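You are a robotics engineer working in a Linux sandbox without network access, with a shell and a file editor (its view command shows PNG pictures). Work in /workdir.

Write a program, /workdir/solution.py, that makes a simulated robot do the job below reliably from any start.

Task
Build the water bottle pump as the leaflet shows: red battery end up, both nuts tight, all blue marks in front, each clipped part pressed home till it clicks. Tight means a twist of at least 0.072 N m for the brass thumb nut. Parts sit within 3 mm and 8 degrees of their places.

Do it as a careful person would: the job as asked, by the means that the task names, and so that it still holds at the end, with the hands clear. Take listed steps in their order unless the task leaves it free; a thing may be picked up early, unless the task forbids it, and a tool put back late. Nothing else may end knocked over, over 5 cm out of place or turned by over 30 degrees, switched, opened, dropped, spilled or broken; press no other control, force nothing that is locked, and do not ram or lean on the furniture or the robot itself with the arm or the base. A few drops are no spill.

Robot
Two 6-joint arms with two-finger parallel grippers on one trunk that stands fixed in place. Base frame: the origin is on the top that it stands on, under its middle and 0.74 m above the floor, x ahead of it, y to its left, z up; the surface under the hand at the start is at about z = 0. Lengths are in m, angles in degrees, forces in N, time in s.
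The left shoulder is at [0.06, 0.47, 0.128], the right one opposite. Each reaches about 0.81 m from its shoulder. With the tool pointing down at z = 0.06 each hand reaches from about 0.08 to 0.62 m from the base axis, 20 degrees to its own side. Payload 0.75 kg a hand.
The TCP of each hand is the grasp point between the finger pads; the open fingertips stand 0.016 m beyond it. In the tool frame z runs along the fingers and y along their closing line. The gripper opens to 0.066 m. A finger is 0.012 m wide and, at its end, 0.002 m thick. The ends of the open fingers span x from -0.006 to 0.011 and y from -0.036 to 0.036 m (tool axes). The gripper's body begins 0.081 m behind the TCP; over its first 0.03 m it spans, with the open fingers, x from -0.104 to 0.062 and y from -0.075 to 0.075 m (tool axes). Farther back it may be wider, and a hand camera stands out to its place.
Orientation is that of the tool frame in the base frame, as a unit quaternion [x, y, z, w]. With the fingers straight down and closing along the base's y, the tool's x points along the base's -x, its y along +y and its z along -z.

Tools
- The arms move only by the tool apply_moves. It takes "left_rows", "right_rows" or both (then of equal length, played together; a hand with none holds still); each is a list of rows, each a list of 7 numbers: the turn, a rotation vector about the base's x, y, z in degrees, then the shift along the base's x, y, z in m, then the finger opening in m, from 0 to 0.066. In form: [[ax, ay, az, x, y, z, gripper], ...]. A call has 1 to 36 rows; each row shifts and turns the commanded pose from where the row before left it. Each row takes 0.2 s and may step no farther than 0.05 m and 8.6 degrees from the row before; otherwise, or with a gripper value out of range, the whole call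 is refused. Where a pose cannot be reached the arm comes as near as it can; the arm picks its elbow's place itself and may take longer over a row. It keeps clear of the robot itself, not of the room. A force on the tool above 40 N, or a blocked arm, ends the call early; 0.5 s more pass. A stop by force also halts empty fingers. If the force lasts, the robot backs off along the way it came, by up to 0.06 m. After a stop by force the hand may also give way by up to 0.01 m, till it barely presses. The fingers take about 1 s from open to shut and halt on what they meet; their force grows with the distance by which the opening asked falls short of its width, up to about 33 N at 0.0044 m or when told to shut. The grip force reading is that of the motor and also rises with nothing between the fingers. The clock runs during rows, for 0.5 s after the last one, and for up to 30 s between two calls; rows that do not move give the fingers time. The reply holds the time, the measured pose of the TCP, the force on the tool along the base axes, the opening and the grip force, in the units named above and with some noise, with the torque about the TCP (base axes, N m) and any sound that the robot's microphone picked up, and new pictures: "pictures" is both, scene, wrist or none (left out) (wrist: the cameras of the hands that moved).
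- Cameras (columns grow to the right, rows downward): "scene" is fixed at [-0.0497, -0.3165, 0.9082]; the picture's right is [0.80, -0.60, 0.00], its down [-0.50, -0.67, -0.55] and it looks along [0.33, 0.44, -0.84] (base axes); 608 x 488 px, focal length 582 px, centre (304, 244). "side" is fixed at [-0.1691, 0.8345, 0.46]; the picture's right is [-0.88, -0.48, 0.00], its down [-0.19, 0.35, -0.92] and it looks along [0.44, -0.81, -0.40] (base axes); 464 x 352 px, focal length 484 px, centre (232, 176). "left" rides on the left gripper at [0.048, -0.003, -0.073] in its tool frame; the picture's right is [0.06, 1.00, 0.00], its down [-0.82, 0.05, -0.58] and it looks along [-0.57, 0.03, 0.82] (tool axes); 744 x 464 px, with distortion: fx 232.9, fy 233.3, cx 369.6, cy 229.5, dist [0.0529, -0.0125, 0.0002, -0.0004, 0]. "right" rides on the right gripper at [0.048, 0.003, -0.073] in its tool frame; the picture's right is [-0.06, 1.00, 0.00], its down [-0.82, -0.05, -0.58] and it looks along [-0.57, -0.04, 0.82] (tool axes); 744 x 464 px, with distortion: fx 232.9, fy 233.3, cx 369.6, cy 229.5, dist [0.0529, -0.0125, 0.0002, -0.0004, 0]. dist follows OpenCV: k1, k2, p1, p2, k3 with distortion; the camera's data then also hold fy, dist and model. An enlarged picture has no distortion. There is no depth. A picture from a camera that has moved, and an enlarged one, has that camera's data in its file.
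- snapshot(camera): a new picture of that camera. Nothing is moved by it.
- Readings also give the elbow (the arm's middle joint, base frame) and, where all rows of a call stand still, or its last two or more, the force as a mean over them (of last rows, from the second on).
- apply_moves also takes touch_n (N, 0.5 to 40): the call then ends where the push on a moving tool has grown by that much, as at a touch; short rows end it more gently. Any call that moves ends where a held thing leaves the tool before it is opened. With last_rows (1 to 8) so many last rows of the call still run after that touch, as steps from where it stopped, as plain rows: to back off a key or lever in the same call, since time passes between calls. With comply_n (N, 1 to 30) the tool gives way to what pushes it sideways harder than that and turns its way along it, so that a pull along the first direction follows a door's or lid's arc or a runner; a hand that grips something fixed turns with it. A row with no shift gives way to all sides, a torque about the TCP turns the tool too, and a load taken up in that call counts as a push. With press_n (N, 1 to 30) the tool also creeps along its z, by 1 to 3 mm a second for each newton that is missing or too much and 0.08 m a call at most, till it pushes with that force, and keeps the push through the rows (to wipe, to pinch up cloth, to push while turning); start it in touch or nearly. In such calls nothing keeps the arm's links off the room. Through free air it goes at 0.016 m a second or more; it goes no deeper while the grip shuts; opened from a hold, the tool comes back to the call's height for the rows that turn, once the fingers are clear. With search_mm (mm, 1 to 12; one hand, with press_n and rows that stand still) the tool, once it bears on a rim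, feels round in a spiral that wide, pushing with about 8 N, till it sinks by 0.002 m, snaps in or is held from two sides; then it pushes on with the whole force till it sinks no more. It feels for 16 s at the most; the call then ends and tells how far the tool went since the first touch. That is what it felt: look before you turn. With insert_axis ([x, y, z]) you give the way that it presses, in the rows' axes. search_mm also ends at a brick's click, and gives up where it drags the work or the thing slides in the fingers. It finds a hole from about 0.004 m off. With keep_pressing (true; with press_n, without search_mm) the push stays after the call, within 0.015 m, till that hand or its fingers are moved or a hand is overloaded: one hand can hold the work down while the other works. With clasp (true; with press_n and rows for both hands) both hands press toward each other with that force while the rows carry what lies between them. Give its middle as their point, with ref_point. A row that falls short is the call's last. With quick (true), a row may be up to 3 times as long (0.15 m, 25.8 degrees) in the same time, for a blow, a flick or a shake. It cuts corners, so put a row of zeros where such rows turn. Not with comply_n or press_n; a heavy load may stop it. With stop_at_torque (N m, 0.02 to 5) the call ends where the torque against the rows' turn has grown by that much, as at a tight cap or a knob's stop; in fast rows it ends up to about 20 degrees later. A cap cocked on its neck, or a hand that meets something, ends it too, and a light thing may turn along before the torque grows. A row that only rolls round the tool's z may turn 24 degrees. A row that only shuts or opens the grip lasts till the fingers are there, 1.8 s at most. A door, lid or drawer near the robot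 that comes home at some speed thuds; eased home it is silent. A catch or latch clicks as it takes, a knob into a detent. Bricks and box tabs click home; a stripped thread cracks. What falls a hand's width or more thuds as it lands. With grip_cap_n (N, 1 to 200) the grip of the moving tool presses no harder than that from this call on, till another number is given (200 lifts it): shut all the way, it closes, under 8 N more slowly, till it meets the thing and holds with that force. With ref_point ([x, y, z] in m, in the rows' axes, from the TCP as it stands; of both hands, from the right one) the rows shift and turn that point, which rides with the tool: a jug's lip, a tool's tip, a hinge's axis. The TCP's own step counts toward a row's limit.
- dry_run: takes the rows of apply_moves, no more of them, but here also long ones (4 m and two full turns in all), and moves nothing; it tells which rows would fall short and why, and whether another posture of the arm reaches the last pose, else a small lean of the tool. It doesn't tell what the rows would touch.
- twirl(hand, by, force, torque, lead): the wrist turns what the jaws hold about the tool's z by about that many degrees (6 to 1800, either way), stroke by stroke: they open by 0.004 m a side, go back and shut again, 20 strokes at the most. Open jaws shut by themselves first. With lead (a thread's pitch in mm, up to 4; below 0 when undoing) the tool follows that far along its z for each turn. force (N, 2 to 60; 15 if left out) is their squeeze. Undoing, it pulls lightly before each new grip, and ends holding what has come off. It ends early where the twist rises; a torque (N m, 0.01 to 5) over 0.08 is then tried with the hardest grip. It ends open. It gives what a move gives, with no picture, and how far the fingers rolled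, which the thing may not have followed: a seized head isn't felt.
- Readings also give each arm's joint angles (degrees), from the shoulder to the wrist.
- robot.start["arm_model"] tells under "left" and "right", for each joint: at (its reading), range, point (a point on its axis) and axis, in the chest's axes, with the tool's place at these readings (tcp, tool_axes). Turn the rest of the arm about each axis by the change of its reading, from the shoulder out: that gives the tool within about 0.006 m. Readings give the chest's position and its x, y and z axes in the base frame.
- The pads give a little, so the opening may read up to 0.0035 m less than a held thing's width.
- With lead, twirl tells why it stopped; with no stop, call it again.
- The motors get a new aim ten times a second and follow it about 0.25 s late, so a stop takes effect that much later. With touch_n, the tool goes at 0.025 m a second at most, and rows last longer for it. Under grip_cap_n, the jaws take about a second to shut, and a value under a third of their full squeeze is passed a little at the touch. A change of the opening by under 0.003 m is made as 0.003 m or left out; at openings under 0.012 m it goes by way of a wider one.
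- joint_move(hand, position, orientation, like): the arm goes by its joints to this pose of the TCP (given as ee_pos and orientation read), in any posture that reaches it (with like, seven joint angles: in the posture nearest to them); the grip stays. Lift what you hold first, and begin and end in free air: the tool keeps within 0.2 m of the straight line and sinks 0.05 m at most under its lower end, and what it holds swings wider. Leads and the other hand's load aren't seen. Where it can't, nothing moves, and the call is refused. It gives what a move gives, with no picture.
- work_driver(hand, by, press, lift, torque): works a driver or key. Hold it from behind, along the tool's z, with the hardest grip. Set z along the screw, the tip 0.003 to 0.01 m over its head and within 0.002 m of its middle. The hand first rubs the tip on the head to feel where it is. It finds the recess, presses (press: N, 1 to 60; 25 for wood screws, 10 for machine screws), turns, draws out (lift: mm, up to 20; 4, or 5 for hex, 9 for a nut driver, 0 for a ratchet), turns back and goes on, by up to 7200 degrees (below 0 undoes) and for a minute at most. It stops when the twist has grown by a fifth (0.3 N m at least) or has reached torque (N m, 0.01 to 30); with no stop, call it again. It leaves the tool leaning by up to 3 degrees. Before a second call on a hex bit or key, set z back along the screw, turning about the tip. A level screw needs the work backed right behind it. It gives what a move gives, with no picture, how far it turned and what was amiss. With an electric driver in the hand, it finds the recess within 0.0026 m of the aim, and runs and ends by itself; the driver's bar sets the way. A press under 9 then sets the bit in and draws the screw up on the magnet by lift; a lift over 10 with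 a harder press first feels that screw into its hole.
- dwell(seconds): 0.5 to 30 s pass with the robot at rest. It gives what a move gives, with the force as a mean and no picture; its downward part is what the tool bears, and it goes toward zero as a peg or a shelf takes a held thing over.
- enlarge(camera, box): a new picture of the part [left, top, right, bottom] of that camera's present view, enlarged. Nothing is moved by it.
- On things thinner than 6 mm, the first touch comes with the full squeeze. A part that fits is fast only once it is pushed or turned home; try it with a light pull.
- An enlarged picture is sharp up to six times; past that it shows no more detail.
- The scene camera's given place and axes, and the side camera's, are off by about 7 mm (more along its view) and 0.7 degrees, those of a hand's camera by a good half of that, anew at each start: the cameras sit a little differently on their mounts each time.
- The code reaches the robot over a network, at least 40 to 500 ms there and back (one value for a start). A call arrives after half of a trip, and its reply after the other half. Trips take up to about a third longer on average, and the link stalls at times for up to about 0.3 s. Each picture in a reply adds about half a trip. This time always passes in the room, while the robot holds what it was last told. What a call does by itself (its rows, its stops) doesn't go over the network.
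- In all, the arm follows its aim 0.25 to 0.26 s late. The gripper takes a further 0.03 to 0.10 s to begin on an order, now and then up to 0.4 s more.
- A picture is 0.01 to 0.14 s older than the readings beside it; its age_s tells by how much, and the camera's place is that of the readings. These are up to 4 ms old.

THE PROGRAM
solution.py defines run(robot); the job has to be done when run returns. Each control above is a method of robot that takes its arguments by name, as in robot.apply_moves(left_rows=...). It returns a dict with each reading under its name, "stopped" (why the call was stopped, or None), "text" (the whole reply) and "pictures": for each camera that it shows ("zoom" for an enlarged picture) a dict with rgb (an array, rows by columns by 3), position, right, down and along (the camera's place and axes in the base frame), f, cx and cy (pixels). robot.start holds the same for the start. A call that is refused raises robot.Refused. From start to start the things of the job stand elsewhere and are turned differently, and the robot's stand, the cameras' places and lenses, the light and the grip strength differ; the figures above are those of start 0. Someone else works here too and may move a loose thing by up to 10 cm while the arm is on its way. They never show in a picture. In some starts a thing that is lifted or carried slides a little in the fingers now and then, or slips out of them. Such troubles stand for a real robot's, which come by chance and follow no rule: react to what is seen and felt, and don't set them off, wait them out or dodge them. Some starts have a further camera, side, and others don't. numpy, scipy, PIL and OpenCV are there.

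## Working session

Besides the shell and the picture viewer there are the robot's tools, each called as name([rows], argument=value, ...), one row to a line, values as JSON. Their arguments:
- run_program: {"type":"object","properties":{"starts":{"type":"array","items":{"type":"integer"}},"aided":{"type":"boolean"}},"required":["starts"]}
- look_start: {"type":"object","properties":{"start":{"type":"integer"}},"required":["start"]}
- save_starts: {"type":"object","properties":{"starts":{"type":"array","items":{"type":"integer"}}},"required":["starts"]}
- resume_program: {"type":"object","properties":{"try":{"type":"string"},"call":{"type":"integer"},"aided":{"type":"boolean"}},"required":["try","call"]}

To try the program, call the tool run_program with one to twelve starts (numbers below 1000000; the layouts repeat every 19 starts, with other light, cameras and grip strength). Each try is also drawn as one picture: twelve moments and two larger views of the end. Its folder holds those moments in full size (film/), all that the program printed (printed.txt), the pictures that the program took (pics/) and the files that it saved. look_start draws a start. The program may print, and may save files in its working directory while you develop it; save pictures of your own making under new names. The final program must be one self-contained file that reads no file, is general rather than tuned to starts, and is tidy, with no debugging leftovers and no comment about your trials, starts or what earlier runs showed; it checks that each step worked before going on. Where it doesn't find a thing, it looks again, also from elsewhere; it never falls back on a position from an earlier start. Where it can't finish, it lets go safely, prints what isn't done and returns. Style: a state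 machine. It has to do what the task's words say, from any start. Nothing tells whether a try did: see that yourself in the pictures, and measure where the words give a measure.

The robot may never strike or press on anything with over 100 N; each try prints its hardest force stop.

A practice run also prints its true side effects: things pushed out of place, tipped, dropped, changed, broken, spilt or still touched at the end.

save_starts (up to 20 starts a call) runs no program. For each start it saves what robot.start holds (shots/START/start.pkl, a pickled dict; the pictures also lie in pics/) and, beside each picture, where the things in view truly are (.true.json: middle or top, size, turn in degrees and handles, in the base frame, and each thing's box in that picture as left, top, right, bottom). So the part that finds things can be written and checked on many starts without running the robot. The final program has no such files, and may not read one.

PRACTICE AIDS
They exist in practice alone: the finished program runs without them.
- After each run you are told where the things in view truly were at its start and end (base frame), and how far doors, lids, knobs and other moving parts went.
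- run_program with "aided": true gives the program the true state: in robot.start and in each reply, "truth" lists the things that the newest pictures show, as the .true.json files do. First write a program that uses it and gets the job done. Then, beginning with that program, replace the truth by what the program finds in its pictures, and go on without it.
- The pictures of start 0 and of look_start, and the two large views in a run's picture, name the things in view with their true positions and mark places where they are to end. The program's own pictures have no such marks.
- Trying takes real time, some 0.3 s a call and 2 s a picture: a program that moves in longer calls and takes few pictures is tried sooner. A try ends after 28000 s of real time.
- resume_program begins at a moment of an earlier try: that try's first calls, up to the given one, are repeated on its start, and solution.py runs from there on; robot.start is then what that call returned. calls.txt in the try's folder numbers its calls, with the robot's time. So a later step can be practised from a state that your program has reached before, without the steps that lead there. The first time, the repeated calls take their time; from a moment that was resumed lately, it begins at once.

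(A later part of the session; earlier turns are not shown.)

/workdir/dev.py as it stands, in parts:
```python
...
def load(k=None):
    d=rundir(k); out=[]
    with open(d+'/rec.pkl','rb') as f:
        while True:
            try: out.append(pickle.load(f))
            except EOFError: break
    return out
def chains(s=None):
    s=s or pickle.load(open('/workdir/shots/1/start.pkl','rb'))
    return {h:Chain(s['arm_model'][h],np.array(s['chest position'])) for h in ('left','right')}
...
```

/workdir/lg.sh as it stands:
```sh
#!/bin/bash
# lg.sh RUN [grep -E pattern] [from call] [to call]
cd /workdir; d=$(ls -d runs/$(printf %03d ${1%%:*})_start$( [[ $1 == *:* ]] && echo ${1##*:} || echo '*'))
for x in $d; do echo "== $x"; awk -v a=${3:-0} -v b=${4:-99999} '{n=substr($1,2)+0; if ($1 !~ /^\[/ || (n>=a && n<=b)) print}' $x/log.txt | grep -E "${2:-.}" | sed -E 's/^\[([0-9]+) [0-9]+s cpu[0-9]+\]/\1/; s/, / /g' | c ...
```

```bash
cd /workdir && cat src/j_fit.py src/k_job.py; cat ed.py show.py t7.py dev.py
```

```text
# ---------------------------------------------------------------------------
# Fitting: putting a part into its seat, clipping it in or screwing it down
# ---------------------------------------------------------------------------

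PROBES = [np.zeros(3)] * 2 + [rot(EZ * 2.4 * k) @ EX * (1 + 0.1 * k) * MM for k in range(7)]
THREAD, PITCH, STROKE, TIGHT = 4.2 * MM, 0.7 * MM, 336 * DEG, 0.1
GRIP_PUSHES, FIRM_PUSHES = (6, 11, 16), (8, 14, 20, 25, 30, 34)


class Fitter(Handler):
    def seat(self, part):
        return self.base.T @ part.seat

    def pump_views(self, arm, body):
        """Views of the pump together with a body on or over it."""
        low, high = apply(self.base.T, BASE.low[2] * EZ), apply(body.T, body.shape.high * EZ)
        target = (low + high) / 2
        return self.close_ups(arm, body, target, np.hypot(norm(high - low) / 2, 0.05), steep=False)

    def measure_pump(self, views, part, screens):
        """Find where the base has got to in its nest, by itself and by the parts that are clipped to it."""
        fitted = [other for other in self.parts if other.fitted]
        firm = [self.base, *(other for other in fitted if other.kind.pushes)]
        level = self.base.T @ shift(z=part.seat[2, 3])
        fit = fit_bodies(views, firm, level, spread_of([0.1, 0.1, 1], [1, 1, 0.15]), 3 * MM,
                         [body for body in screens if body not in firm])
        trace("pump", fit.score, fit.count, twist_between(level, fit.T) / UNITS, twist_between(self.frame, self.base.T) / UNITS)
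        if fit.score < 0.25:
            raise Trouble("the pump is not where it should be")
        self.base.T = pose(rot(EZ * rotvec(fit.T)[2]), fit.T[:3, 3]) @ shift(z=-part.seat[2, 3])
        for other in fitted:
            other.T = self.seat(other)
        keep(views, "pump", part.name, self.base.T)

    def gauge(self, arm):
        """Measure the pump and the part that an arm holds over it, with the help of the other hand's camera."""
        part, watcher = arm.part, self.other(arm)
        self.measure_hold(arm)
        views, screens = self.pump_views(watcher, arm.load), self.screens(watcher, [])
        own = arm.view(ball(arm.load.middle, part.shape.radius + 5 * MM))
        self.measure_pump(views, part, [arm.load, *screens])
        fit = fit_part([*views, own], part.shape, arm.load.T, spread_of(1.5, 1), 2 * MM, screens, guesses=6)
        trace("gauge", part.name, fit.score, fit.count, twist_between(arm.load.T, fit.T) / UNITS)
        keep([*views, own], "gauge", part.name, fit.T)
        arm.hold = inv(arm.T) @ fit.T

    def line_up(self, arm, seat, height):
        """Bring the held part exactly over a pose, a little above the height where it would first touch."""
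        goal, point = seat @ inv(arm.hold), arm.hold[:3, 3]
        for _ in range(4):
            arm.approach(goal, -EZ, height + np.array([9, 6, 3]), point)
            if norm((arm.load.T - seat)[:2, 3]) < 0.8 * MM:
                break

    def insert(self, touch):
        """Put the held part into its seat; where it catches, lift it and try again a little aside."""
        arm, part = touch.arm, touch.arm.part
        entry, spin = part.kind.entry, inv(self.seat(part)) @ touch.T
        bottom = 3 * MM + THREAD * (part.name == "nut") * 0.85
        self.close_in(arm, touch.tool, -EZ, (entry + 18) * MM, (entry + 12) * MM)
        height = entry * MM
        for attempt, probe in enumerate(PROBES):
            if attempt in (0, 2, 6) and height > (entry - 4) * MM:
                if attempt:
                    arm.slide(0.012 * EZ, free=False)
                self.gauge(arm)
            seat = shift(*probe) @ self.seat(part) @ spin
            self.line_up(arm, seat, min(height / MM, entry))
            arm.heard = ""
            height = self.sink(arm, arm.hold[:3, 3], seat[:3, 3])
            trace("sunk", part.name, attempt, height / MM)
            if height < bottom or "snap" in arm.heard:
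                return
        self.back_off(arm, EZ, (entry + 15) * MM - height)
        raise Trouble(f"the {part.name} does not go into its seat")

    def press(self, arm, T, forces):
        """Push harder and harder till a clip is heard; tell whether it was."""
        for force in forces:
            if "snap" not in arm.heard:
                arm.bear_down(T, force)
                trace("  press", force, (apply(arm.T, FINGERTIP) - apply(T, FINGERTIP)) / MM, arm.force, arm.heard)
        arm.relax()
        return "snap" in arm.heard

    def reach_for(self, part, choices, margin, height):
        """Bring the better placed hand to a height over a seated part, as in one of some grasps; tell arm and pose."""
        spins = SPINS if part.kind.round else SPINS[:1]
        tools = np.array([self.seat(part) @ spin @ grasp.T for spin in spins for grasp in choices])
        obstacles, opening = self.obstacles([part]), choices[0].width + 2 * margin
        crowding = [np.exp(-obstacles.hand_gap(T, opening, 3 * MM) / MM) for T in tools]
        costs = {arm: posture_costs(arm, tools) + 5 * tilts(tools) ** 2 + crowding for arm in self.arms}
        arm = min(self.arms, key=lambda arm: costs[arm].min())
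        tool, arm.opening = tools[costs[arm].argmin()], opening
        self.close_in(arm, tool, -EZ, 0.028, 0.02)
        arm.approach(tool, -EZ, np.linspace(14, height / MM, 3))
        return arm, tool

    def push_home(self, part):
        """Press a part into its clip with the fingertips."""
        arm, tool = self.reach_for(part, part.kind.pushes, 0, 5 * MM)
        arm.heard = ""
        self.sink(arm, FINGERTIP, apply(tool, FINGERTIP))
        clicked = self.press(arm, tool, FIRM_PUSHES)
        self.back_off(arm, EZ, 0.02)
        return clicked

    def screw_down(self, part):
        """Turn a nut stroke by stroke till it is tight, which is when it stops the wrist again right after a stop."""
        height = max(0, (part.T - self.seat(part))[2, 3])
        arm, tool = self.reach_for(part, part.kind.grasps[:1], 3.5 * MM, height + MM)
        opening, point, stops = arm.opening, FINGERTIP * EZ, 0
        for _ in range(14):
            arm.roll_to(-STROKE / 2)
            for _ in range(3):
                miss = apply(tool, point) + (height + 0.5 * MM) * EZ - apply(arm.T, point)
                trace("  centre", -miss / MM, tilts(arm.T) * 45)
                if norm(miss * [1, 1, 0.6]) < 0.9 * MM:
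                    break
                arm.slide(miss, point=point, free=False)
            start = arm.q[5]
            try:
                arm.grip(0, wait=False)
                arm.roll_to(STROKE / 2, stop_at_torque=TIGHT)
                stops = 0
            except Stopped as stop:
                trace("stopped", stop)
                stops = 1 + stops * (arm.q[5] - start < 90 * DEG)
            height = max(0, height - PITCH * (arm.q[5] - start) / (2 * np.pi))
            trace("  stroke", (arm.q[5] - start) / DEG, height / MM, (apply(arm.T, point) - apply(tool, point)) / MM, arm.force, arm.torque, arm.width / MM, arm.heard)
            arm.grip(opening, wait=stops == 2)
            if stops == 2:
                break
        self.back_off(arm, EZ, 0.025)
        arm.take_aim()
        return stops == 2

    def verify(self, part, arm):
        """Look whether a part sits in its seat."""
        body = Body(part.shape, self.seat(part))
        views, screens = self.pump_views(arm, body), self.screens(arm, [part])
        self.measure_pump(views, part, [body, *screens])
        fit = fit_part(views, part.shape, self.seat(part), spread_of(3, 2), 3 * MM, screens)
        trace("RESULT", part.name, fit.score, twist_between(self.seat(part), fit.T) / UNITS)
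        keep(views, "result", part.name, fit.T)
        part.T = fit.T
        return fit.score > 0.25 and norm((fit.T - self.seat(part))[:3, 3]) < 5.5 * MM


# ---------------------------------------------------------------------------
# The job as a state machine: each state does its work and returns the next state
# ---------------------------------------------------------------------------

class Job(Fitter):
    PATIENCE = 6

    def __init__(self, robot):
        super().__init__(robot)
        self.touch, self.troubles = None, 0

    @property
    def part(self):
        """The part that the leaflet asks for next."""
        return next((part for part in self.parts if not part.fitted), None)

    def plan(self):
        return Planner(self, self.part, self.seat(self.part)).plan()

    def getting_ready(self):
        picture = self.robot.start["pictures"]["scene"]
        T = board_guesses(View(picture, camera_pose(picture)))[0].T
        self.lay_out(pose(rot(EZ * rotvec(T)[2]), [*T[:2, 3], BOARD_TOP]), surveyed=False)
        for arm in self.arms[::-1]:
            arm.take_aim()
        for arm in self.arms[::-1]:
            self.park(self.other(arm))
            self.calibrate(arm)
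        return self.surveying

    def surveying(self):
        self.survey()
        return self.locating

    def locating(self):
        if self.part.T is None:
            self.search(self.part, self.frame[:3, 3])
        self.inspect(self.part)
        return self.taking

    def taking(self):
        self.take(self.part, self.plan()[0])
        return self.carrying

    def carrying(self):
        _, self.touch, *later = self.plan()
        if self.touch.at_seat:
            self.insert(self.touch)
            return self.fastening
        if self.part.kind.rests:
            self.put_down(self.touch)
            return self.locating
        self.hand_over(self.touch, later[0])
        return self.carrying

    def fastening(self):
        arm, part = next(arm for arm in self.arms if arm.part), self.part
        pushes = part.kind.pushes
        loose = pushes is not None and not self.press(arm, arm.T, GRIP_PUSHES if pushes else FIRM_PUSHES)
        self.let_go(arm, float(np.clip(arm.width + 7 * MM, 0.013, WIDE_OPEN)))
        if part.name == "nut":
            return self.screwing
        return self.clipping if loose and pushes else self.checking

    def screwing(self):
        trace("TIGHT", self.screw_down(self.part))
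        return self.checking

    def clipping(self):
        trace("CLICKED", self.part.name, self.push_home(self.part))
        return self.checking

    def checking(self):
        part = self.part
        if not self.verify(part, self.arms[1]):
            raise SystemError(f"the {part.name} does not sit in its seat")
        part.T, part.fitted, self.troubles = self.seat(part), True, 0
        return self.locating if self.part else self.finishing

    def finishing(self):
        for arm in self.arms:
            self.park(arm)

    def recovering(self):
        for arm in self.arms:
            if arm.reply["stopped"]:
                raise SystemError("stopped")
        return self.carrying if any(arm.part for arm in self.arms) else self.locating

    def work(self, state):
        while state:
            try:
                trace("STATE", state.__name__, self.part and self.part.name, checkpoint(self, state.__name__))
                state = state()
            except Trouble as trouble:
                trace("TROUBLE", trouble)
                self.troubles += 1
                state = self.recovering if self.troubles < self.PATIENCE else None
def sub(f,a,b,n=1):
    import glob
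    f=glob.glob(f'/workdir/src/{f}*')[0];s=open(f).read();assert s.count(a)>=1,(f,a);open(f,'w').write(s.replace(a,b) if n==0 else s.replace(a,b,n))
def between(f,a,z,b):
    import glob
    f=glob.glob(f'/workdir/src/{f}*')[0];s=open(f).read();i=s.index(a);j=s.index(z,i) if z else len(s);open(f,'w').write(s[:i]+b+s[j:])
from dev import *
# show.py run kinds(comma) [names] [max]
ims=[];r=sys.argv[1];tags=sys.argv[2].split(',');names=sys.argv[3] if len(sys.argv)>3 else '';sl=eval('slice('+sys.argv[4]+')') if len(sys.argv)>4 else slice(None)
for r in r.split(','):
  for d in [d for d in kept(r) if d['tag'][0] in tags and (not names or d['tag'][1] in names)][sl]:
    t=d['tag']
    for v in d['views']:
        im=draw(asview(v),[Body(BASE if t[0]=='pump' else KINDS[t[1]].shape,t[2])],crop=False,size=560)[:,90:-90].copy()
        cv2.putText(im,f"{r} {d['call']} {t[0]} {t[1]}",(4,14),0,.5,(0,255,255));ims.append(im)
tile(ims,'v/a.png',4)
from dev import *
import lib,time
for r in sys.argv[2:]:
    c=offline(r);print('==',r)
    lib.trace=lambda *a:o.extend([a[2],round(a[3],1),*a[4:]])
    for a in c.arms: a.q=c.home(a)
    for p in c.parts:
        t=time.process_time();o=[]
        if sys.argv[1]=='all' or p.name in sys.argv[1]:
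            try: Planner(c,p,c.frame@p.seat).plan()
            except Trouble as e: o.append('NO WAY')
            print(p.name,round(time.process_time()-t,1),*o)
        p.T=c.frame@p.seat
import pickle,glob,os,json,sys
import numpy as np, cv2
from PIL import Image
from lib import *
np.set_printoptions(precision=2,suppress=True,linewidth=200)
def rundir(k):
    if os.path.isdir(str(k)): return k
    if k in (None,'last'): return sorted(glob.glob('/workdir/runs/*'),key=os.path.getmtime)[-1]
    k=str(k)
    if ':' in k:
        a,b=k.split(':'); return sorted(glob.glob(f'/workdir/runs/{int(a):03d}_start{b}'))[0]
    return sorted(glob.glob(f'/workdir/runs/{int(k):03d}_*'))[0]
def load(k=None):
    d=rundir(k); out=[]
    with open(d+'/rec.pkl','rb') as f:
        while True:
            try: out.append(pickle.load(f))
            except EOFError: break
    return out
def chains(s=None):
    s=s or pickle.load(open('/workdir/shots/1/start.pkl','rb'))
    return {h:Chain(s['arm_model'][h],np.array(s['chest position'])) for h in ('left','right')}
def rd(r,h='left'): return pose(Rotation.from_quat(r[h+'_orientation']).as_matrix(),r[h+'_ee_pos'])
def loadp(k=None):
    """records with lazily loaded pictures: p['file']"""
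    d=rundir(k);R=load(k)
    import collections
    G=collections.defaultdict(dict)
    for f in glob.glob(d+'/pics/*.png'):
        n,c=os.path.basename(f)[:-4].split('_',1);G[int(n)][c]=f
    ns=iter(sorted(G))
    for n,kw,r in R:
        if r['pictures']:
            g=G[next(ns,None)]
            for c,p in r['pictures'].items(): p['file']=g.get(c)
    return R
def pic(p):
    return dict(p,rgb=np.array(Image.open(p['file']).convert('RGB')))
def draw(view,bodies,others=(),crop=True,size=460,col=(255,255,0),pad=25):
    E=visible_edges(view,bodies,others,most=3000)
    px=view.project(E[0]);px=px[view.shows(E[0])] if len(px) else px;H,W=view.clear.shape
    l,t,r,b=0,0,W,H
    if crop and len(px):
        l,r=int(max(0,px.real.min()-pad)),int(min(W,px.real.max()+pad));t,b=int(max(0,px.imag.min()-pad)),int(min(H,px.imag.max()+pad))
    s=size/max(r-l,b-t)
    im=(255*(view.rgb[t:b,l:r]/255.)**0.7).astype(np.uint8)
    im=cv2.resize(im,None,fx=s,fy=s,interpolation=cv2.INTER_CUBIC if s>1 else cv2.INTER_AREA)
    for p in px:
        x,y=int((p.real+.5-l)*s),int((p.imag+.5-t)*s)
        if 0<=x<im.shape[1] and 0<=y<im.shape[0]: im[y:y+1+(size>500),x:x+2]=col
    return im
def tile(ims,out,cols=4):
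    w=max(i.shape[1] for i in ims);rows=[ims[i:i+cols] for i in range(0,len(ims),cols)]
    hs=[max(i.shape[0] for i in r) for r in rows]
    W=np.zeros((sum(hs),w*min(cols,len(ims)),3),np.uint8);y=0
    for r,h in zip(rows,hs):
        for k,i in enumerate(r): W[y:y+i.shape[0],k*w:k*w+i.shape[1]]=i
        y+=h
    Image.fromarray(W).save(out)
def undist(p):
    p=pic(p) if p.get('rgb') is None else p
    if 'dist' not in p: return p
    K=np.array([[p['f'],0,p['cx']-.5],[0,p['fy'],p['cy']-.5],[0,0,1]]);K2=K.copy();K2[1,1]=p['f']
    return dict(p,rgb=cv2.undistort(p['rgb'],K,p['dist'],None,K2))
U6=np.array([DEG]*3+[MM]*3)
def trueframe(s): return shift(.345,.035 if int(s)%19 in(4,6,9,12,17,18) else .085,.009)
def ortho(v,T,a,b,ra,rb,res,grid=10,gam=.55):
    """plane through T's origin spanned by axes a (right), b (up); mm"""
    x,y=np.meshgrid(np.arange(*ra,res),np.arange(rb[1],rb[0],-res))
    im=sample(v.rgb,v.project(apply(T,(x[...,None]*a+y[...,None]*b)*MM)));im=(255*(im/255.)**gam).astype(np.uint8);o=im.copy()
    for u in range(-(-ra[0]//grid)*grid,ra[1],grid):
        c=int((u-ra[0])/res);cv2.line(o,(c,0),(c,len(o)),(255,255,0));cv2.putText(im,str(u),(c-10,12),0,.38,(0,255,255))
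    for u in range(-(-rb[0]//grid)*grid,rb[1],grid):
        c=int((rb[1]-u)/res);cv2.line(o,(0,c),(o.shape[1],c),(255,255,0));cv2.putText(im,str(u),(0,c-2),0,.38,(0,255,255))
    return cv2.addWeighted(im,.8,o,.2,0)
import lib
lib.trace=lambda *a:None;lib.UNITS=UNITS=U6;lib.keep=lambda *a:None
def kept(k=None):
    out=[]
    with open(rundir(k)+'/views.pkl','rb') as f:
        while True:
            try: out.append(pickle.load(f))
            except (EOFError,pickle.UnpicklingError): break
    return out
def asview(d):
    c=d['centre']+.5+.5j;v=View(dict(rgb=cv2.imdecode(d['png'],1),f=d['f'],cx=c.real,cy=c.imag),d['T'])
    v.clear=cv2.imdecode(d['clear'],0).astype(np.float32)/255;v.levels[0]*=v.clear[...,None];v.tag=d['tag'];v.grey=d.get('grey',0);return v
def describe(t):
    if t is None: return 'held'
    z = t.tool[:3, 2]; x = t.tool[:3, 0]
    return f"{t.arm.name[0]}({t.tool[0,3]*100:.0f},{t.tool[1,3]*100:.0f} t{angle(z,-EZ)/DEG:.0f}@{np.arctan2(z[1],z[0])/DEG:.0f} x@{np.arctan2(x[1],x[0])/DEG:.0f} p{angle(t.grasp.T[:3,2],-EZ)/DEG:.0f} c{t.grasp.cost} o{(t.opening-t.grasp.width)*500:.1f})"
lib.describe=describe
class Fake:
    Refused=ValueError
def offline(r,n=None,cls=None):
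    d=rundir(r);fs=sorted(glob.glob(d+'/ck_*.pkl'),key=lambda f:int(f.split('_')[-1][:-4]));f=fs[-1] if n is None else f'{d}/ck_{n}.pkl'
    n=int(f.split('_')[-1][:-4]);R=load(r);ro=Fake();D=pickle.load(open(f,'rb'))
    ro.start=D.get('reply') or R[n][2];src=open('/workdir/devhead.py').read();g=dict(vars(lib),_pk=pickle,_NOW=[0,0]);exec(src[src.index('def restore'):src.index('def guarded')],g)
    return g['restore'](cls or lib.Scout,ro,f)
```

```bash
cd /workdir && cat src/d_vision.py; W=260 ./lg.sh 20 | tail -50
```

```text
# ---------------------------------------------------------------------------
# Vision: shapes are fitted to the edges in pictures
# ---------------------------------------------------------------------------

def camera_pose(picture):
    axes = np.column_stack([picture["right"], picture["down"], picture["along"]])
    return pose(Rotation.from_matrix(axes).as_matrix(), picture["position"])


def sample(image, pixels):
    """Bilinear samples at pixels given as column + i row; zero outside the image."""
    flat = np.asarray(pixels, np.complex64).ravel()
    padded = np.resize(flat, (-(-len(flat) // 256), 256))
    values = cv2.remap(image, padded.view(np.float32).reshape(-1, 256, 2), None, cv2.INTER_LINEAR)
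    return values.reshape(padded.size, -1)[:len(flat)].reshape(np.shape(pixels) + image.shape[2:])


def response(field_, pixels, normals):
    """How strongly an edge field shows an edge across the given normals."""
    values, doubled = sample(field_, pixels), normals * normals
    return values[..., 0] * doubled.real + values[..., 1] * doubled.imag


# Each paint's ranges of lightness, saturation and hue, on a log scale and compared with the board.
ANY = (-999, 999)
PAINTS = {"red": (ANY, (0.5, 2), (-8, 16)), "brass": (ANY, (0.55, 2), (38, 62)), "cream": (ANY, (0.17, 0.48), (34, 52)),
          "green": (ANY, (0.16, 2), (105, 160)), "sky": (ANY, (0.3, 2), (-178, -153)), "blue": (ANY, (0.33, 2), (-157, -128)),
          "dark": ((-9, -0.4), (-1, 0.22), ANY), "white": ((-0.5, 9), (-1, 0.19), ANY), "steel": ((-1.1, 9), (-1, 0.3), ANY),
          "gloss": ((-9, 0.1), (-1, 0.25), ANY)}


def log_colour(rgb):
    return np.log(rgb + np.float32(8))


def likeness(colours, paint):
    """How well log colours match a paint, from 0 to 1."""
    red, green, blue = np.moveaxis(colours, -1, 0)
    chroma = red - (green + blue) / 2 + 0.866j * (green - blue)
    result = 1.0
    for value, (low, high), ease in zip((colours.mean(-1), np.abs(chroma), np.angle(chroma, True)), PAINTS[paint], (0.3, 0.08, 5)):
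        result = result * np.clip(0.5 + np.minimum(value - low, high - value) / ease, 0, 1)
    return result


class View:
    """A picture without distortion, the pose T of its camera and its field of colour edges.

    Pixels are complex numbers.  The field holds each edge's strength at twice its angle."""

    def __init__(self, picture, T, masks=(), grey=0.0):
        self.rgb, self.T, self.f, self.grey = picture["rgb"], T, picture["f"], grey
        self.centre = complex(picture["cx"], picture["cy"]) - (0.5 + 0.5j)
        self.clear = np.ones(self.rgb.shape[:2], np.float32)
        self.clear[:3], self.clear[-3:], self.clear[:, :3], self.clear[:, -3:] = 0, 0, 0, 0
        for corners in masks:
            cv2.fillConvexPoly(self.clear, self.outline(corners), 0)
        tones = cv2.GaussianBlur(np.sqrt(self.rgb.astype(np.float32) + 12), (0, 0), 0.9)
        gx, gy = cv2.Scharr(tones, -1, 1, 0, scale=1 / 32), cv2.Scharr(tones, -1, 0, 1, scale=1 / 32)
        total = np.ones((1, 3), np.float32)
        self.field = cv2.merge([cv2.transform(gx * gx - gy * gy, total), cv2.transform(2 * gx * gy, total)])
        strength = cv2.magnitude(self.field[..., 0], self.field[..., 1])
        self.noise = 8 * np.median(strength[::5, ::5]) + 0.004
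        self.levels = {0: self.field * (self.clear / (strength + 2 * self.noise))[..., None]}

    @property
    def eye(self):
        return self.T[:3, 3]

    def blurred(self, sigma):
        sigma = round(sigma)
        if sigma not in self.levels:
            self.levels[sigma] = cv2.GaussianBlur(self.levels[0], (0, 0), sigma) * np.float32(np.hypot(1, sigma / 2))
        return self.levels[sigma]

    def local(self, points):
        return (points - self.eye) @ self.T[:3, :3]

    def project(self, points):
        local = self.local(points)
        return self.centre + self.f * (local[..., 0] + 1j * local[..., 1]) / np.maximum(local[..., 2], 0.004)

    def ray(self, pixel):
        offset = (pixel - self.centre) / self.f
        return self.T[:3, :3] @ unit(np.array([offset.real, offset.imag, 1]))

    def centrality(self, pixel):
        """1 well inside the picture, less toward its border."""
        height, width = self.clear.shape
        return min(1, 0.3 + min(pixel.real, width - pixel.real, pixel.imag, height - pixel.imag) / 120)

    def outline(self, points):
        """The convex outline of those points that lie before the camera."""
        pixels = self.project(points[self.local(points)[:, 2] > 0.004])
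        pixels = np.column_stack([pixels.real, pixels.imag]) if len(pixels) else [[-99, -99]]
        return cv2.convexHull(np.clip(pixels, -3e4, 3e4).astype(np.int32))

    def colours(self, points):
        return log_colour(sample(self.rgb, self.project(points))) - self.grey

    def scale(self, points):
        """Pixels per metre at the points."""
        return self.f / np.maximum(self.local(points)[..., 2], 0.004)

    def trace(self, points, tangents):
        """Pixels of edge points and the unit normals of the edges in the picture."""
        pixels = self.project(points)
        along = self.project(points + 0.1 * MM * tangents) - pixels
        return pixels, 1j * along / (np.abs(along) + 1e-12)

    def shows(self, points):
        return sample(self.clear, self.project(points)) > 0.99

    def nearest_edges(self, pixels, normals, spread):
        """For each point the offset along its normal of the likeliest edge, and that edge's clarity."""
        reach = int(2.5 * np.max(spread)) + 2
        offsets = np.arange(-reach, reach + 1.0)
        line = pixels[:, None] + offsets * normals[:, None]
        strength = np.sqrt(np.maximum(response(self.field, line, normals[:, None]), 0))
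        left, middle, right = strength[:, :-2], strength[:, 1:-1], strength[:, 2:]
        clarity = (middle >= left) * (middle > right) * middle ** 2 / (middle ** 2 + self.noise)
        merit = clarity * middle ** 0.25 * np.exp(-0.5 * (offsets[1:-1] / spread[:, None]) ** 2)
        best = np.arange(len(pixels)), merit.argmax(1)
        curve = np.maximum(2 * middle[best] - left[best] - right[best], 1e-9)
        return offsets[1:-1][best[1]] + np.clip(0.5 * (right[best] - left[best]) / curve, -1, 1), clarity[best]


def unhidden(view, points, outward, bodies):
    keep = np.ones(len(points), bool)
    for body in bodies:
        keep[keep] = ~body.hides((points + 0.25 * MM * outward)[keep], view.eye)
    return keep


def visible_edges(view, bodies, others=(), most=500, border=60):
    """Points and tangents of the bodies' edges that the view should show."""
    found = []
    for body in bodies:
        points, tangents, outward = body.shape.edges(apply(inv(body.T), view.eye))
        found.append([apply(body.T, points), tangents @ body.T[:3, :3].T, outward @ body.T[:3, :3].T])
    edges = np.concatenate(found, axis=1)
    pixels, (height, width) = view.project(edges[0]), view.clear.shape
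    inside = (np.abs(pixels.real - width / 2) < width / 2 + border) & (np.abs(pixels.imag - height / 2) < height / 2 + border)
    across = norm(np.cross(edges[1], unit(edges[0] - view.eye)))
    edges = edges[:, inside & (across > np.arange(len(across)) * 0.618 % 1)]
    if edges.shape[1] > 2 * most:
        edges = edges[:, np.linspace(0, edges.shape[1] - 1, 2 * most).astype(int)]
    return edges[:2, unhidden(view, edges[0], edges[2], [*bodies, *others])]


def paint_match(views, body, others=()):
    """How well the faces that the views should show have their paints; small patches count for more."""
    points, normals = apply(body.T, body.shape.points), body.shape.normals @ body.T[:3, :3].T
    matches = {}
    for view in views:
        facing = np.flatnonzero(((unit(view.eye - points) * normals).sum(1) > 0.25) & view.shows(points))
        for paint in set(body.shape.paints[facing]):
            chosen = facing[body.shape.paints[facing] == paint]
            chosen = chosen[::1 + len(chosen) // 80]
            chosen = chosen[unhidden(view, points[chosen], normals[chosen], [body, *others])]
            if len(chosen):
                matches.setdefault(paint, []).extend(likeness(view.colours(points[chosen]), paint))
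    weights = [np.sqrt(len(values)) for values in matches.values()]
    return np.dot(weights, [np.mean(values) for values in matches.values()]) / max(sum(weights), 1)


def spread_of(turns, shifts, axes=np.eye(3), lever=np.zeros(3)):
    """Covariance of a twist from deviations (degrees, mm) along `axes`, turning about a point at -lever."""
    basis = np.zeros((6, 6))
    basis[:3, :3] = axes * turns * DEG
    basis[3:, 3:] = axes * shifts * MM
    basis[3:, :3] = np.cross(basis[:3, :3].T, lever).T
    return basis @ basis.T


@dataclass
class Fit:
    T: np.ndarray
    score: float
    count: int
    spread: np.ndarray
    views: int = 1


def refine(sights, start, prior, spread, widths=(1.5, 1.2, 0.8, 0.5, 0.3, 0.2)):
    """Robust least squares for the pose of edges; sights are (view, points, tangents) in the edges' frame."""
    T, stiffness = start, inv(spread)
    result, slack = Fit(T, 0.0, 0, spread), (0.1 if len(sights) == 1 else 0.25) * MM
    for width in widths:
        H, g = stiffness.copy(), stiffness @ twist_between(T, prior)
        agreement, shares = [], []
        for view, points, tangents in sights:
            if len(points) == 0:
                continue
            points, tangents = apply(T, points), tangents @ T[:3, :3].T
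            shown = view.shows(points)
            if not shown.any():
                continue
            points = points[shown]
            pixels, normals = view.trace(points, tangents[shown])
            scale = view.scale(points)
            search = np.clip(max(width * MM, slack) * scale, 0.8 + 1.5 * width, 14)
            offsets, clarity = view.nearest_edges(pixels, normals, search)
            radial = -((pixels - view.centre) * normals.conj()).real / view.f
            pull = scale[:, None] * np.column_stack([normals.real, normals.imag, radial]) @ view.T[:3, :3].T
            J = np.hstack([np.cross(points - T[:3, 3], pull), pull])
            weights = clarity / (1 + (offsets / search) ** 2) ** 2 / (1 + (0.25 * MM * scale) ** 2)
            H += J.T @ (weights[:, None] * J)
            g += J.T @ (weights * offsets)
            agreement.append(clarity * np.exp(-0.5 * offsets ** 2 / (0.6 + (slack * scale) ** 2)))
            bins = (np.angle(normals ** 2) // (np.pi / 6)).astype(int) % 12
            shares.append(np.bincount(bins)[bins] ** -0.5)
            shares[-1] /= shares[-1].mean()
        if not agreement:
            return Fit(T, 0.0, 0, spread)
        T = nudged(T, np.linalg.solve(H, g))
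        agreement = np.concatenate(agreement) * np.concatenate(shares)
        result = Fit(T, agreement.sum() / (len(agreement) + 8), len(agreement), inv(H), len(shares))
    return result


def best_shifts(view, points, tangents, reach):
    """Scores and shifts across the line of sight, up to `reach`, that lay edges well onto the picture."""
    thin = max(1, len(points) // 130)
    points, tangents = points[::thin], tangents[::thin]
    pixels, normals = view.trace(points, tangents)
    scale = np.median(view.scale(points))
    pitch = max(1.5, reach * scale / 14)
    steps = np.arange(-14, 15) * pitch
    steps = steps[np.abs(steps) <= reach * scale + pitch]
    grid = steps + 1j * steps[:, None]
    scores = response(view.blurred(0.6 * pitch), pixels + grid[..., None], normals).mean(-1).astype(np.float32)
    peaks = (scores == cv2.dilate(scores, np.ones((3, 3)))) & (scores > 0.6 * scores.max())
    return [(score, view.T[:3, :2] @ [move.real, move.imag] / scale) for score, move in zip(scores[peaks], grid[peaks])]


def scattered(spread, count):
    """Twists drawn from a covariance, the first of them zero."""
    draws = np.random.default_rng(count).normal(size=(count, 6))
    draws[0] = 0
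    return draws @ np.linalg.cholesky(spread).T


def fit_bodies(views, bodies, frame, spread, reach, others=(), tries=3, guesses=1):
    """Fit the pose of a frame that carries the bodies; they may lie `reach` off in the first view."""
    def sights_at(T):
        moved, back = [Body(body.shape, T @ inv(frame) @ body.T) for body in bodies], inv(T)
        edges = [visible_edges(view, moved, others) for view in views]
        return [(view, apply(back, e[0]), e[1] @ T[:3, :3]) for view, e in zip(views, edges)]

    sights = sights_at(frame)
    view, points, tangents = sights[0]
    starts = []
    if reach > 0 and len(points) > 8:
        middle = points.mean(0)
        ray = unit(apply(frame, middle) - view.eye)
        for twist in scattered(spread, guesses):
            T = nudged(frame, twist)
            aside = apply(frame, middle) - apply(T, middle)
            T = shift(*(aside - ray * (aside @ ray))) @ T
            starts += [(score, shift(*move) @ T)
                       for score, move in best_shifts(view, apply(T, points), tangents @ T[:3, :3].T, reach)]
    starts = [T for _, T in sorted(starts, key=lambda start: -start[0])[:tries]] or [frame]
    best = max((refine(sights, T, frame, spread) for T in starts), key=lambda fit: fit.score)
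    return refine(sights_at(best.T), best.T, frame, spread, widths=(0.6, 0.3, 0.2, 0.15, 0.15))


def board_guesses(view):
    """Fits of the board to a picture that shows the table, the best first."""
    rim = BOARD.solids[0].rim(2)[:2, ::3]
    points, tangents = apply(BOARD.solids[0].at, rim[0]), rim[1]
    places = np.stack(np.meshgrid(np.arange(0.15, 0.56, 0.01), np.arange(-0.3, 0.31, 0.01), BOARD_TOP), -1)
    edges, peaks = view.blurred(5 * MM * view.scale(places.mean((0, 1, 2)))), []
    for yaw in range(-30, 31, 2):
        T = turn(EZ, yaw)
        scores = response(edges, *view.trace(apply(T, points) + places, apply(T, tangents))).mean(-1).astype(np.float32)
        tops = scores == cv2.dilate(scores, np.ones((5, 5)))
        peaks += [(score, shift(*place[0]) @ T) for score, place in zip(scores[tops], places[tops])]
    fits = [fit_bodies([view], [Body(shape, T) for shape in (BOARD, BASE, *HOLDERS)], T, spread_of([0.7, 0.7, 2], 15),
                       0.015, tries=4, guesses=20)
            for _, T in sorted(peaks, key=lambda peak: -peak[0])[:4]]
    return sorted(fits, key=lambda fit: -fit.score)
454   centre [-1.89 -0.34 0.21] 1.084
455   centre [-1.79 -0.54 0.21] 1.084
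457    > apply_moves {'stop_at_torque': 0.1} None ["left joints allow a turn about the tool's z of: [0.0 -340.0]"]
457   stroke 334.572 1.093 [-2.21 -2.08 3.03] [-0.1 -1.1 -0.1] [-0.04 -0.04 0.08] 12.5 
458   centre [-1.54 -2.4 2.11] 1.453
459   centre [-2.31 -1.21 -0.87] 1.211
460   centre [-1.93 -0.67 -0.86] 1.215
462    > apply_moves {'stop_at_torque': 0.1} stopped in row 12 (left hand): the torque grew by the amount asked; the commanded pose is now the measured one ["left joints allow a turn about the tool's z of: [160.0 -180.0]" 'stopped in row 12 (left hand): the to
462 stopped stopped in row 12 (left hand): the torque grew by the amount asked; the commanded pose is now the measured one
462   stroke 180.931 0.741 [-3.26 -0.31 0.66] [0.0 -1.3 0.1] [-0.03 0.15 -0.12] 12.5 
463   centre [-4.55 -3.11 11.94] 1.46
464   centre [-0.71 -0.34 15.83] 1.49
465   centre [1.22 -2.98 17.46] 1.187
467    > apply_moves {'stop_at_torque': 0.1} None ["left joints allow a turn about the tool's z of: [0.0 -340.0]"]
467   stroke 335.012 0.09 [1.56 -4.5 34.73] [-1.8 3.6 -1.3] [-0.02 0.05 0.06] 0.0 
468   centre [0.83 -7.03 47.36] 2.179
469   centre [0.68 -3.35 11.98] 2.534
470   centre [0.38 -2.95 11.98] 2.534
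472    > apply_moves {'stop_at_torque': 0.1} None ["left joints allow a turn about the tool's z of: [0.0 -340.0]"]
472   stroke 335.746 0.0 [1.1 -4.73 26.1] [-4.2 3.8 -1.7] [0.02 -0.05 0.03] 0.0 
473   centre [-0.75 -7.26 38.54] 4.373
474   centre [0.96 -3.79 14.34] 4.402
475   centre [1.58 -3.42 13.62] 4.293
477    > apply_moves {'stop_at_torque': 0.1} None ["left joints allow a turn about the tool's z of: [0.0 -340.0]"]
477   stroke 335.21 0.0 [1.59 -3.64 27.58] [-3.4 4.8 -1.2] [-0.04 -0.01 0.06] 0.0 
478   centre [0.14 -6.12 40.8] 6.32
479   centre [0.36 -3.49 12.12] 6.542
480   centre [0.26 -3.39 12.12] 6.545
482    > apply_moves {'stop_at_torque': 0.1} None ["left joints allow a turn about the tool's z of: [0.0 -340.0]"]
482   stroke 335.269 0.0 [-0.05 -6.33 26.4] [-3.0 5.6 -2.3] [-0.01 0.06 0.07] 0.0 
483   centre [-1.11 -9.09 38.94] 8.622
484   centre [-0.98 -3.1 8.52] 9.345
485   centre [-1.76 -2.26 8.78] 9.68
487    > apply_moves {'stop_at_torque': 0.1} None ["left joints allow a turn about the tool's z of: [0.0 -340.0]"]
487   stroke 334.801 0.0 [-1.41 -4.56 21.7] [-3.0 3.2 -0.9] [0.01 0.03 0.04] 0.0 
488   centre [-2.6 -6.93 34.87] 11.323
489   centre [1.31 -2.93 13.07] 11.462
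490   centre [0.79 -2.52 11.98] 11.574
492    > apply_moves {'stop_at_torque': 0.1} None ["left joints allow a turn about the tool's z of: [0.0 -340.0]"]
492   stroke 334.858 0.0 [0.57 -4.97 25.48] [-4.9 5.4 -1.8] [-0.05 -0.01 0.02] 0.0 
493   centre [-2.05 -7.45 38.43] 13.585
494   centre [0.46 -2.44 8.57] 14.504
495   centre [0.25 -2.19 8.6] 14.651
497    > apply_moves {'stop_at_torque': 0.1} None ["left joints allow a turn about the tool's z of: [0.0 -340.0]"]
497   stroke 334.742 0.0 [0.09 -3.76 23.33] [-5.2 6.0 -1.6] [-0.04 0.0 0.03] 0.0 
499    > joint_move {'hand': 'left'} None []
499 TIGHT False
499 STATE <lambda> nut 
504 pump 0.615 561 [-0.02 -0.03 1.56 -0.09 -0.57 0.12] [0.0 0.0 -0.31 0.46 -0.7 -0.7]
504 RESULT nut 0.341 [-2.89 -0.88 0.03 -0.41 -0.05 -0.05]
```

```bash
cd /workdir && W=150 ./lg.sh 20 "centre|stroke|approach|STATE" 0 463; ls runs/020_start3; cat runs/020_start3/printed.txt | head; python3 - <<'E'
from dev import *
R=load(20);C=chains()['left']
print(len(R))
for i in range(39,44):
    n,kw,r=R[i]
    rows=np.array(kw.get('left_rows',[[0]*7]))
    print(421+i,n,len(rows),rows[:,3:6].sum(0)*1000,np.array(r['left_ee_pos'])*1000,r['left_joint angles'],r['time_s'])
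print(R[41][2]['text'])
E
```

```text
== runs/020_start3
421 STATE fastening nut 
423 STATE screwing nut 
427   approach 20.0 [1.7 1.11 0.22] [0.17 -0.12 0.25]
428   approach 14.0 [0.51 0.76 0.21] [0.06 -0.12 0.49]
429   approach 10.0 [-0.08 0.35 -0.29] [0.07 -0.13 0.5]
430   approach 6.001 [0.62 -0.26 0.51] [0.07 -0.13 0.51]
431   centre [0.52 0.49 -0.98] 0.235
432   centre [0.45 -0.41 1.26] 0.526
433   centre [0.55 -0.13 -1.04] 0.526
434   stroke 334.997 4.349 [0.42 -0.79 4.64] [-0.6 1.1 0.2] [0.05 0.03 0.05] 13.2 
435   centre [1.23 -1.57 -0.14] 0.717
436   centre [-0.3 0.35 0.77] 0.715
437   stroke 335.155 3.698 [-0.03 -0.87 5.59] [-0.1 -1.7 0.6] [-0.16 -0.08 0.08] 12.5 
438   centre [0.23 -0.53 1.38] 0.978
439   centre [-0.6 -1.09 -0.21] 0.768
440   centre [-1.45 -0.2 1.1] 0.62
442   stroke 334.76 3.047 [-1.18 -1.34 4.57] [-0.3 1.5 0.7] [-0.08 -0.09 0.07] 13.5 
443   centre [-0.29 -1.74 1.29] 1.038
444   centre [-0.71 -1.03 -0.4] 0.963
445   centre [-0.91 -0.83 -1.3] 0.964
447   stroke 334.976 2.395 [-1.29 -1.23 1.84] [2.7 -3.6 0.6] [0.14 0.06 0.07] 12.5 
448   centre [-1.5 -1.03 -1.45] 0.96
449   centre [-1.71 -1.17 -0.43] 0.985
450   centre [-1.71 -0.98 -0.74] 0.985
452   stroke 335.14 1.744 [-1.15 -1.5 2.53] [1.4 -2.8 0.3] [0.17 0.03 0.12] 13.5 
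453   centre [-0.93 -1.52 0.28] 1.207
454   centre [-1.89 -0.34 0.21] 1.084
455   centre [-1.79 -0.54 0.21] 1.084
457   stroke 334.572 1.093 [-2.21 -2.08 3.03] [-0.1 -1.1 -0.1] [-0.04 -0.04 0.08] 12.5 
458   centre [-1.54 -2.4 2.11] 1.453
459   centre [-2.31 -1.21 -0.87] 1.211
460   centre [-1.93 -0.67 -0.86] 1.215
462   stroke 180.931 0.741 [-3.26 -0.31 0.66] [0.0 -1.3 0.1] [-0.03 0.15 -0.12] 12.5 
463   centre [-4.55 -3.11 11.94] 1.46
calls.txt
ck_421.pkl
ck_423.pkl
ck_499.pkl
film
film.png
log.txt
pics
printed.txt
rec.pkl
solution.py
views.pkl
84
460 apply_moves 2 [ 0.51  0.37 -0.47] [343.  112.7 135.3] [52.6, 19.0, 0.0, 82.0, -2.2, 76.8, 167.2] 766.2
461 apply_moves 2 [-0.2  -0.14  0.81] [343.1 112.5 135.2] [52.6, 19.0, 0.0, 82.0, -2.2, 76.8, 167.2] 767.1
462 apply_moves 18 [-0.68 -2.26 -0.96] [341.7 113.  135.2] [52.7, 19.0, 0.0, 82.0, -2.3, 77.2, -13.8] 771.0
463 apply_moves 10 [ 0.14 -3.33 12.13] [340.6 109.9 147.6] [53.1, 19.6, 0.0, 78.7, -2.4, 80.9, 167.5] 773.8
464 apply_moves 3 [2.09 1.71 2.27] [344.5 112.7 151.5] [52.4, 19.6, 0.0, 78.0, -2.2, 81.6, 167.9] 774.9
time_s: 771.0
left_ee_pos: [0.3417, 0.113, 0.1352]
left_orientation: [0.551, 0.834, 0.013, 0.021]
left_contact_force: [0.0, -1.3, 0.1]
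left_ft_torque: [-0.03, 0.15, -0.12]
left_grip_width: 0.0125
left_grip_force: 33.4
left_joint angles: [52.7, 19.0, 0.0, 82.0, -2.3, 77.2, -13.8]
left_elbow: [0.1541, 0.347, 0.3921]
right_ee_pos: [0.297, -0.4639, 0.2502]
right_orientation: [0.007, 1.0, 0.017, -0.002]
right_contact_force: [-1.4, 0.8, -1.8]
right_ft_torque: [-0.03, -0.09, 0.0]
right_grip_width: 0.066
right_grip_force: 0.0
right_joint angles: [-0.1, -22.8, 0.0, 108.6, 1.9, 94.4, 0.7]
right_elbow: [-0.0019, -0.4698, 0.4281]
left joints allow a turn about the tool's z of: [160.0, -180.0]
chest position: [-0.0001, 0.0001, 0.1279]
chest axes: [[1.0, 0.0, 0.0], [0.0, 1.0, 0.0], [0.0, 0.0, 1.0]]
stopped in row 12 (left hand): the torque grew by the amount asked; the commanded pose is now the measured one
```

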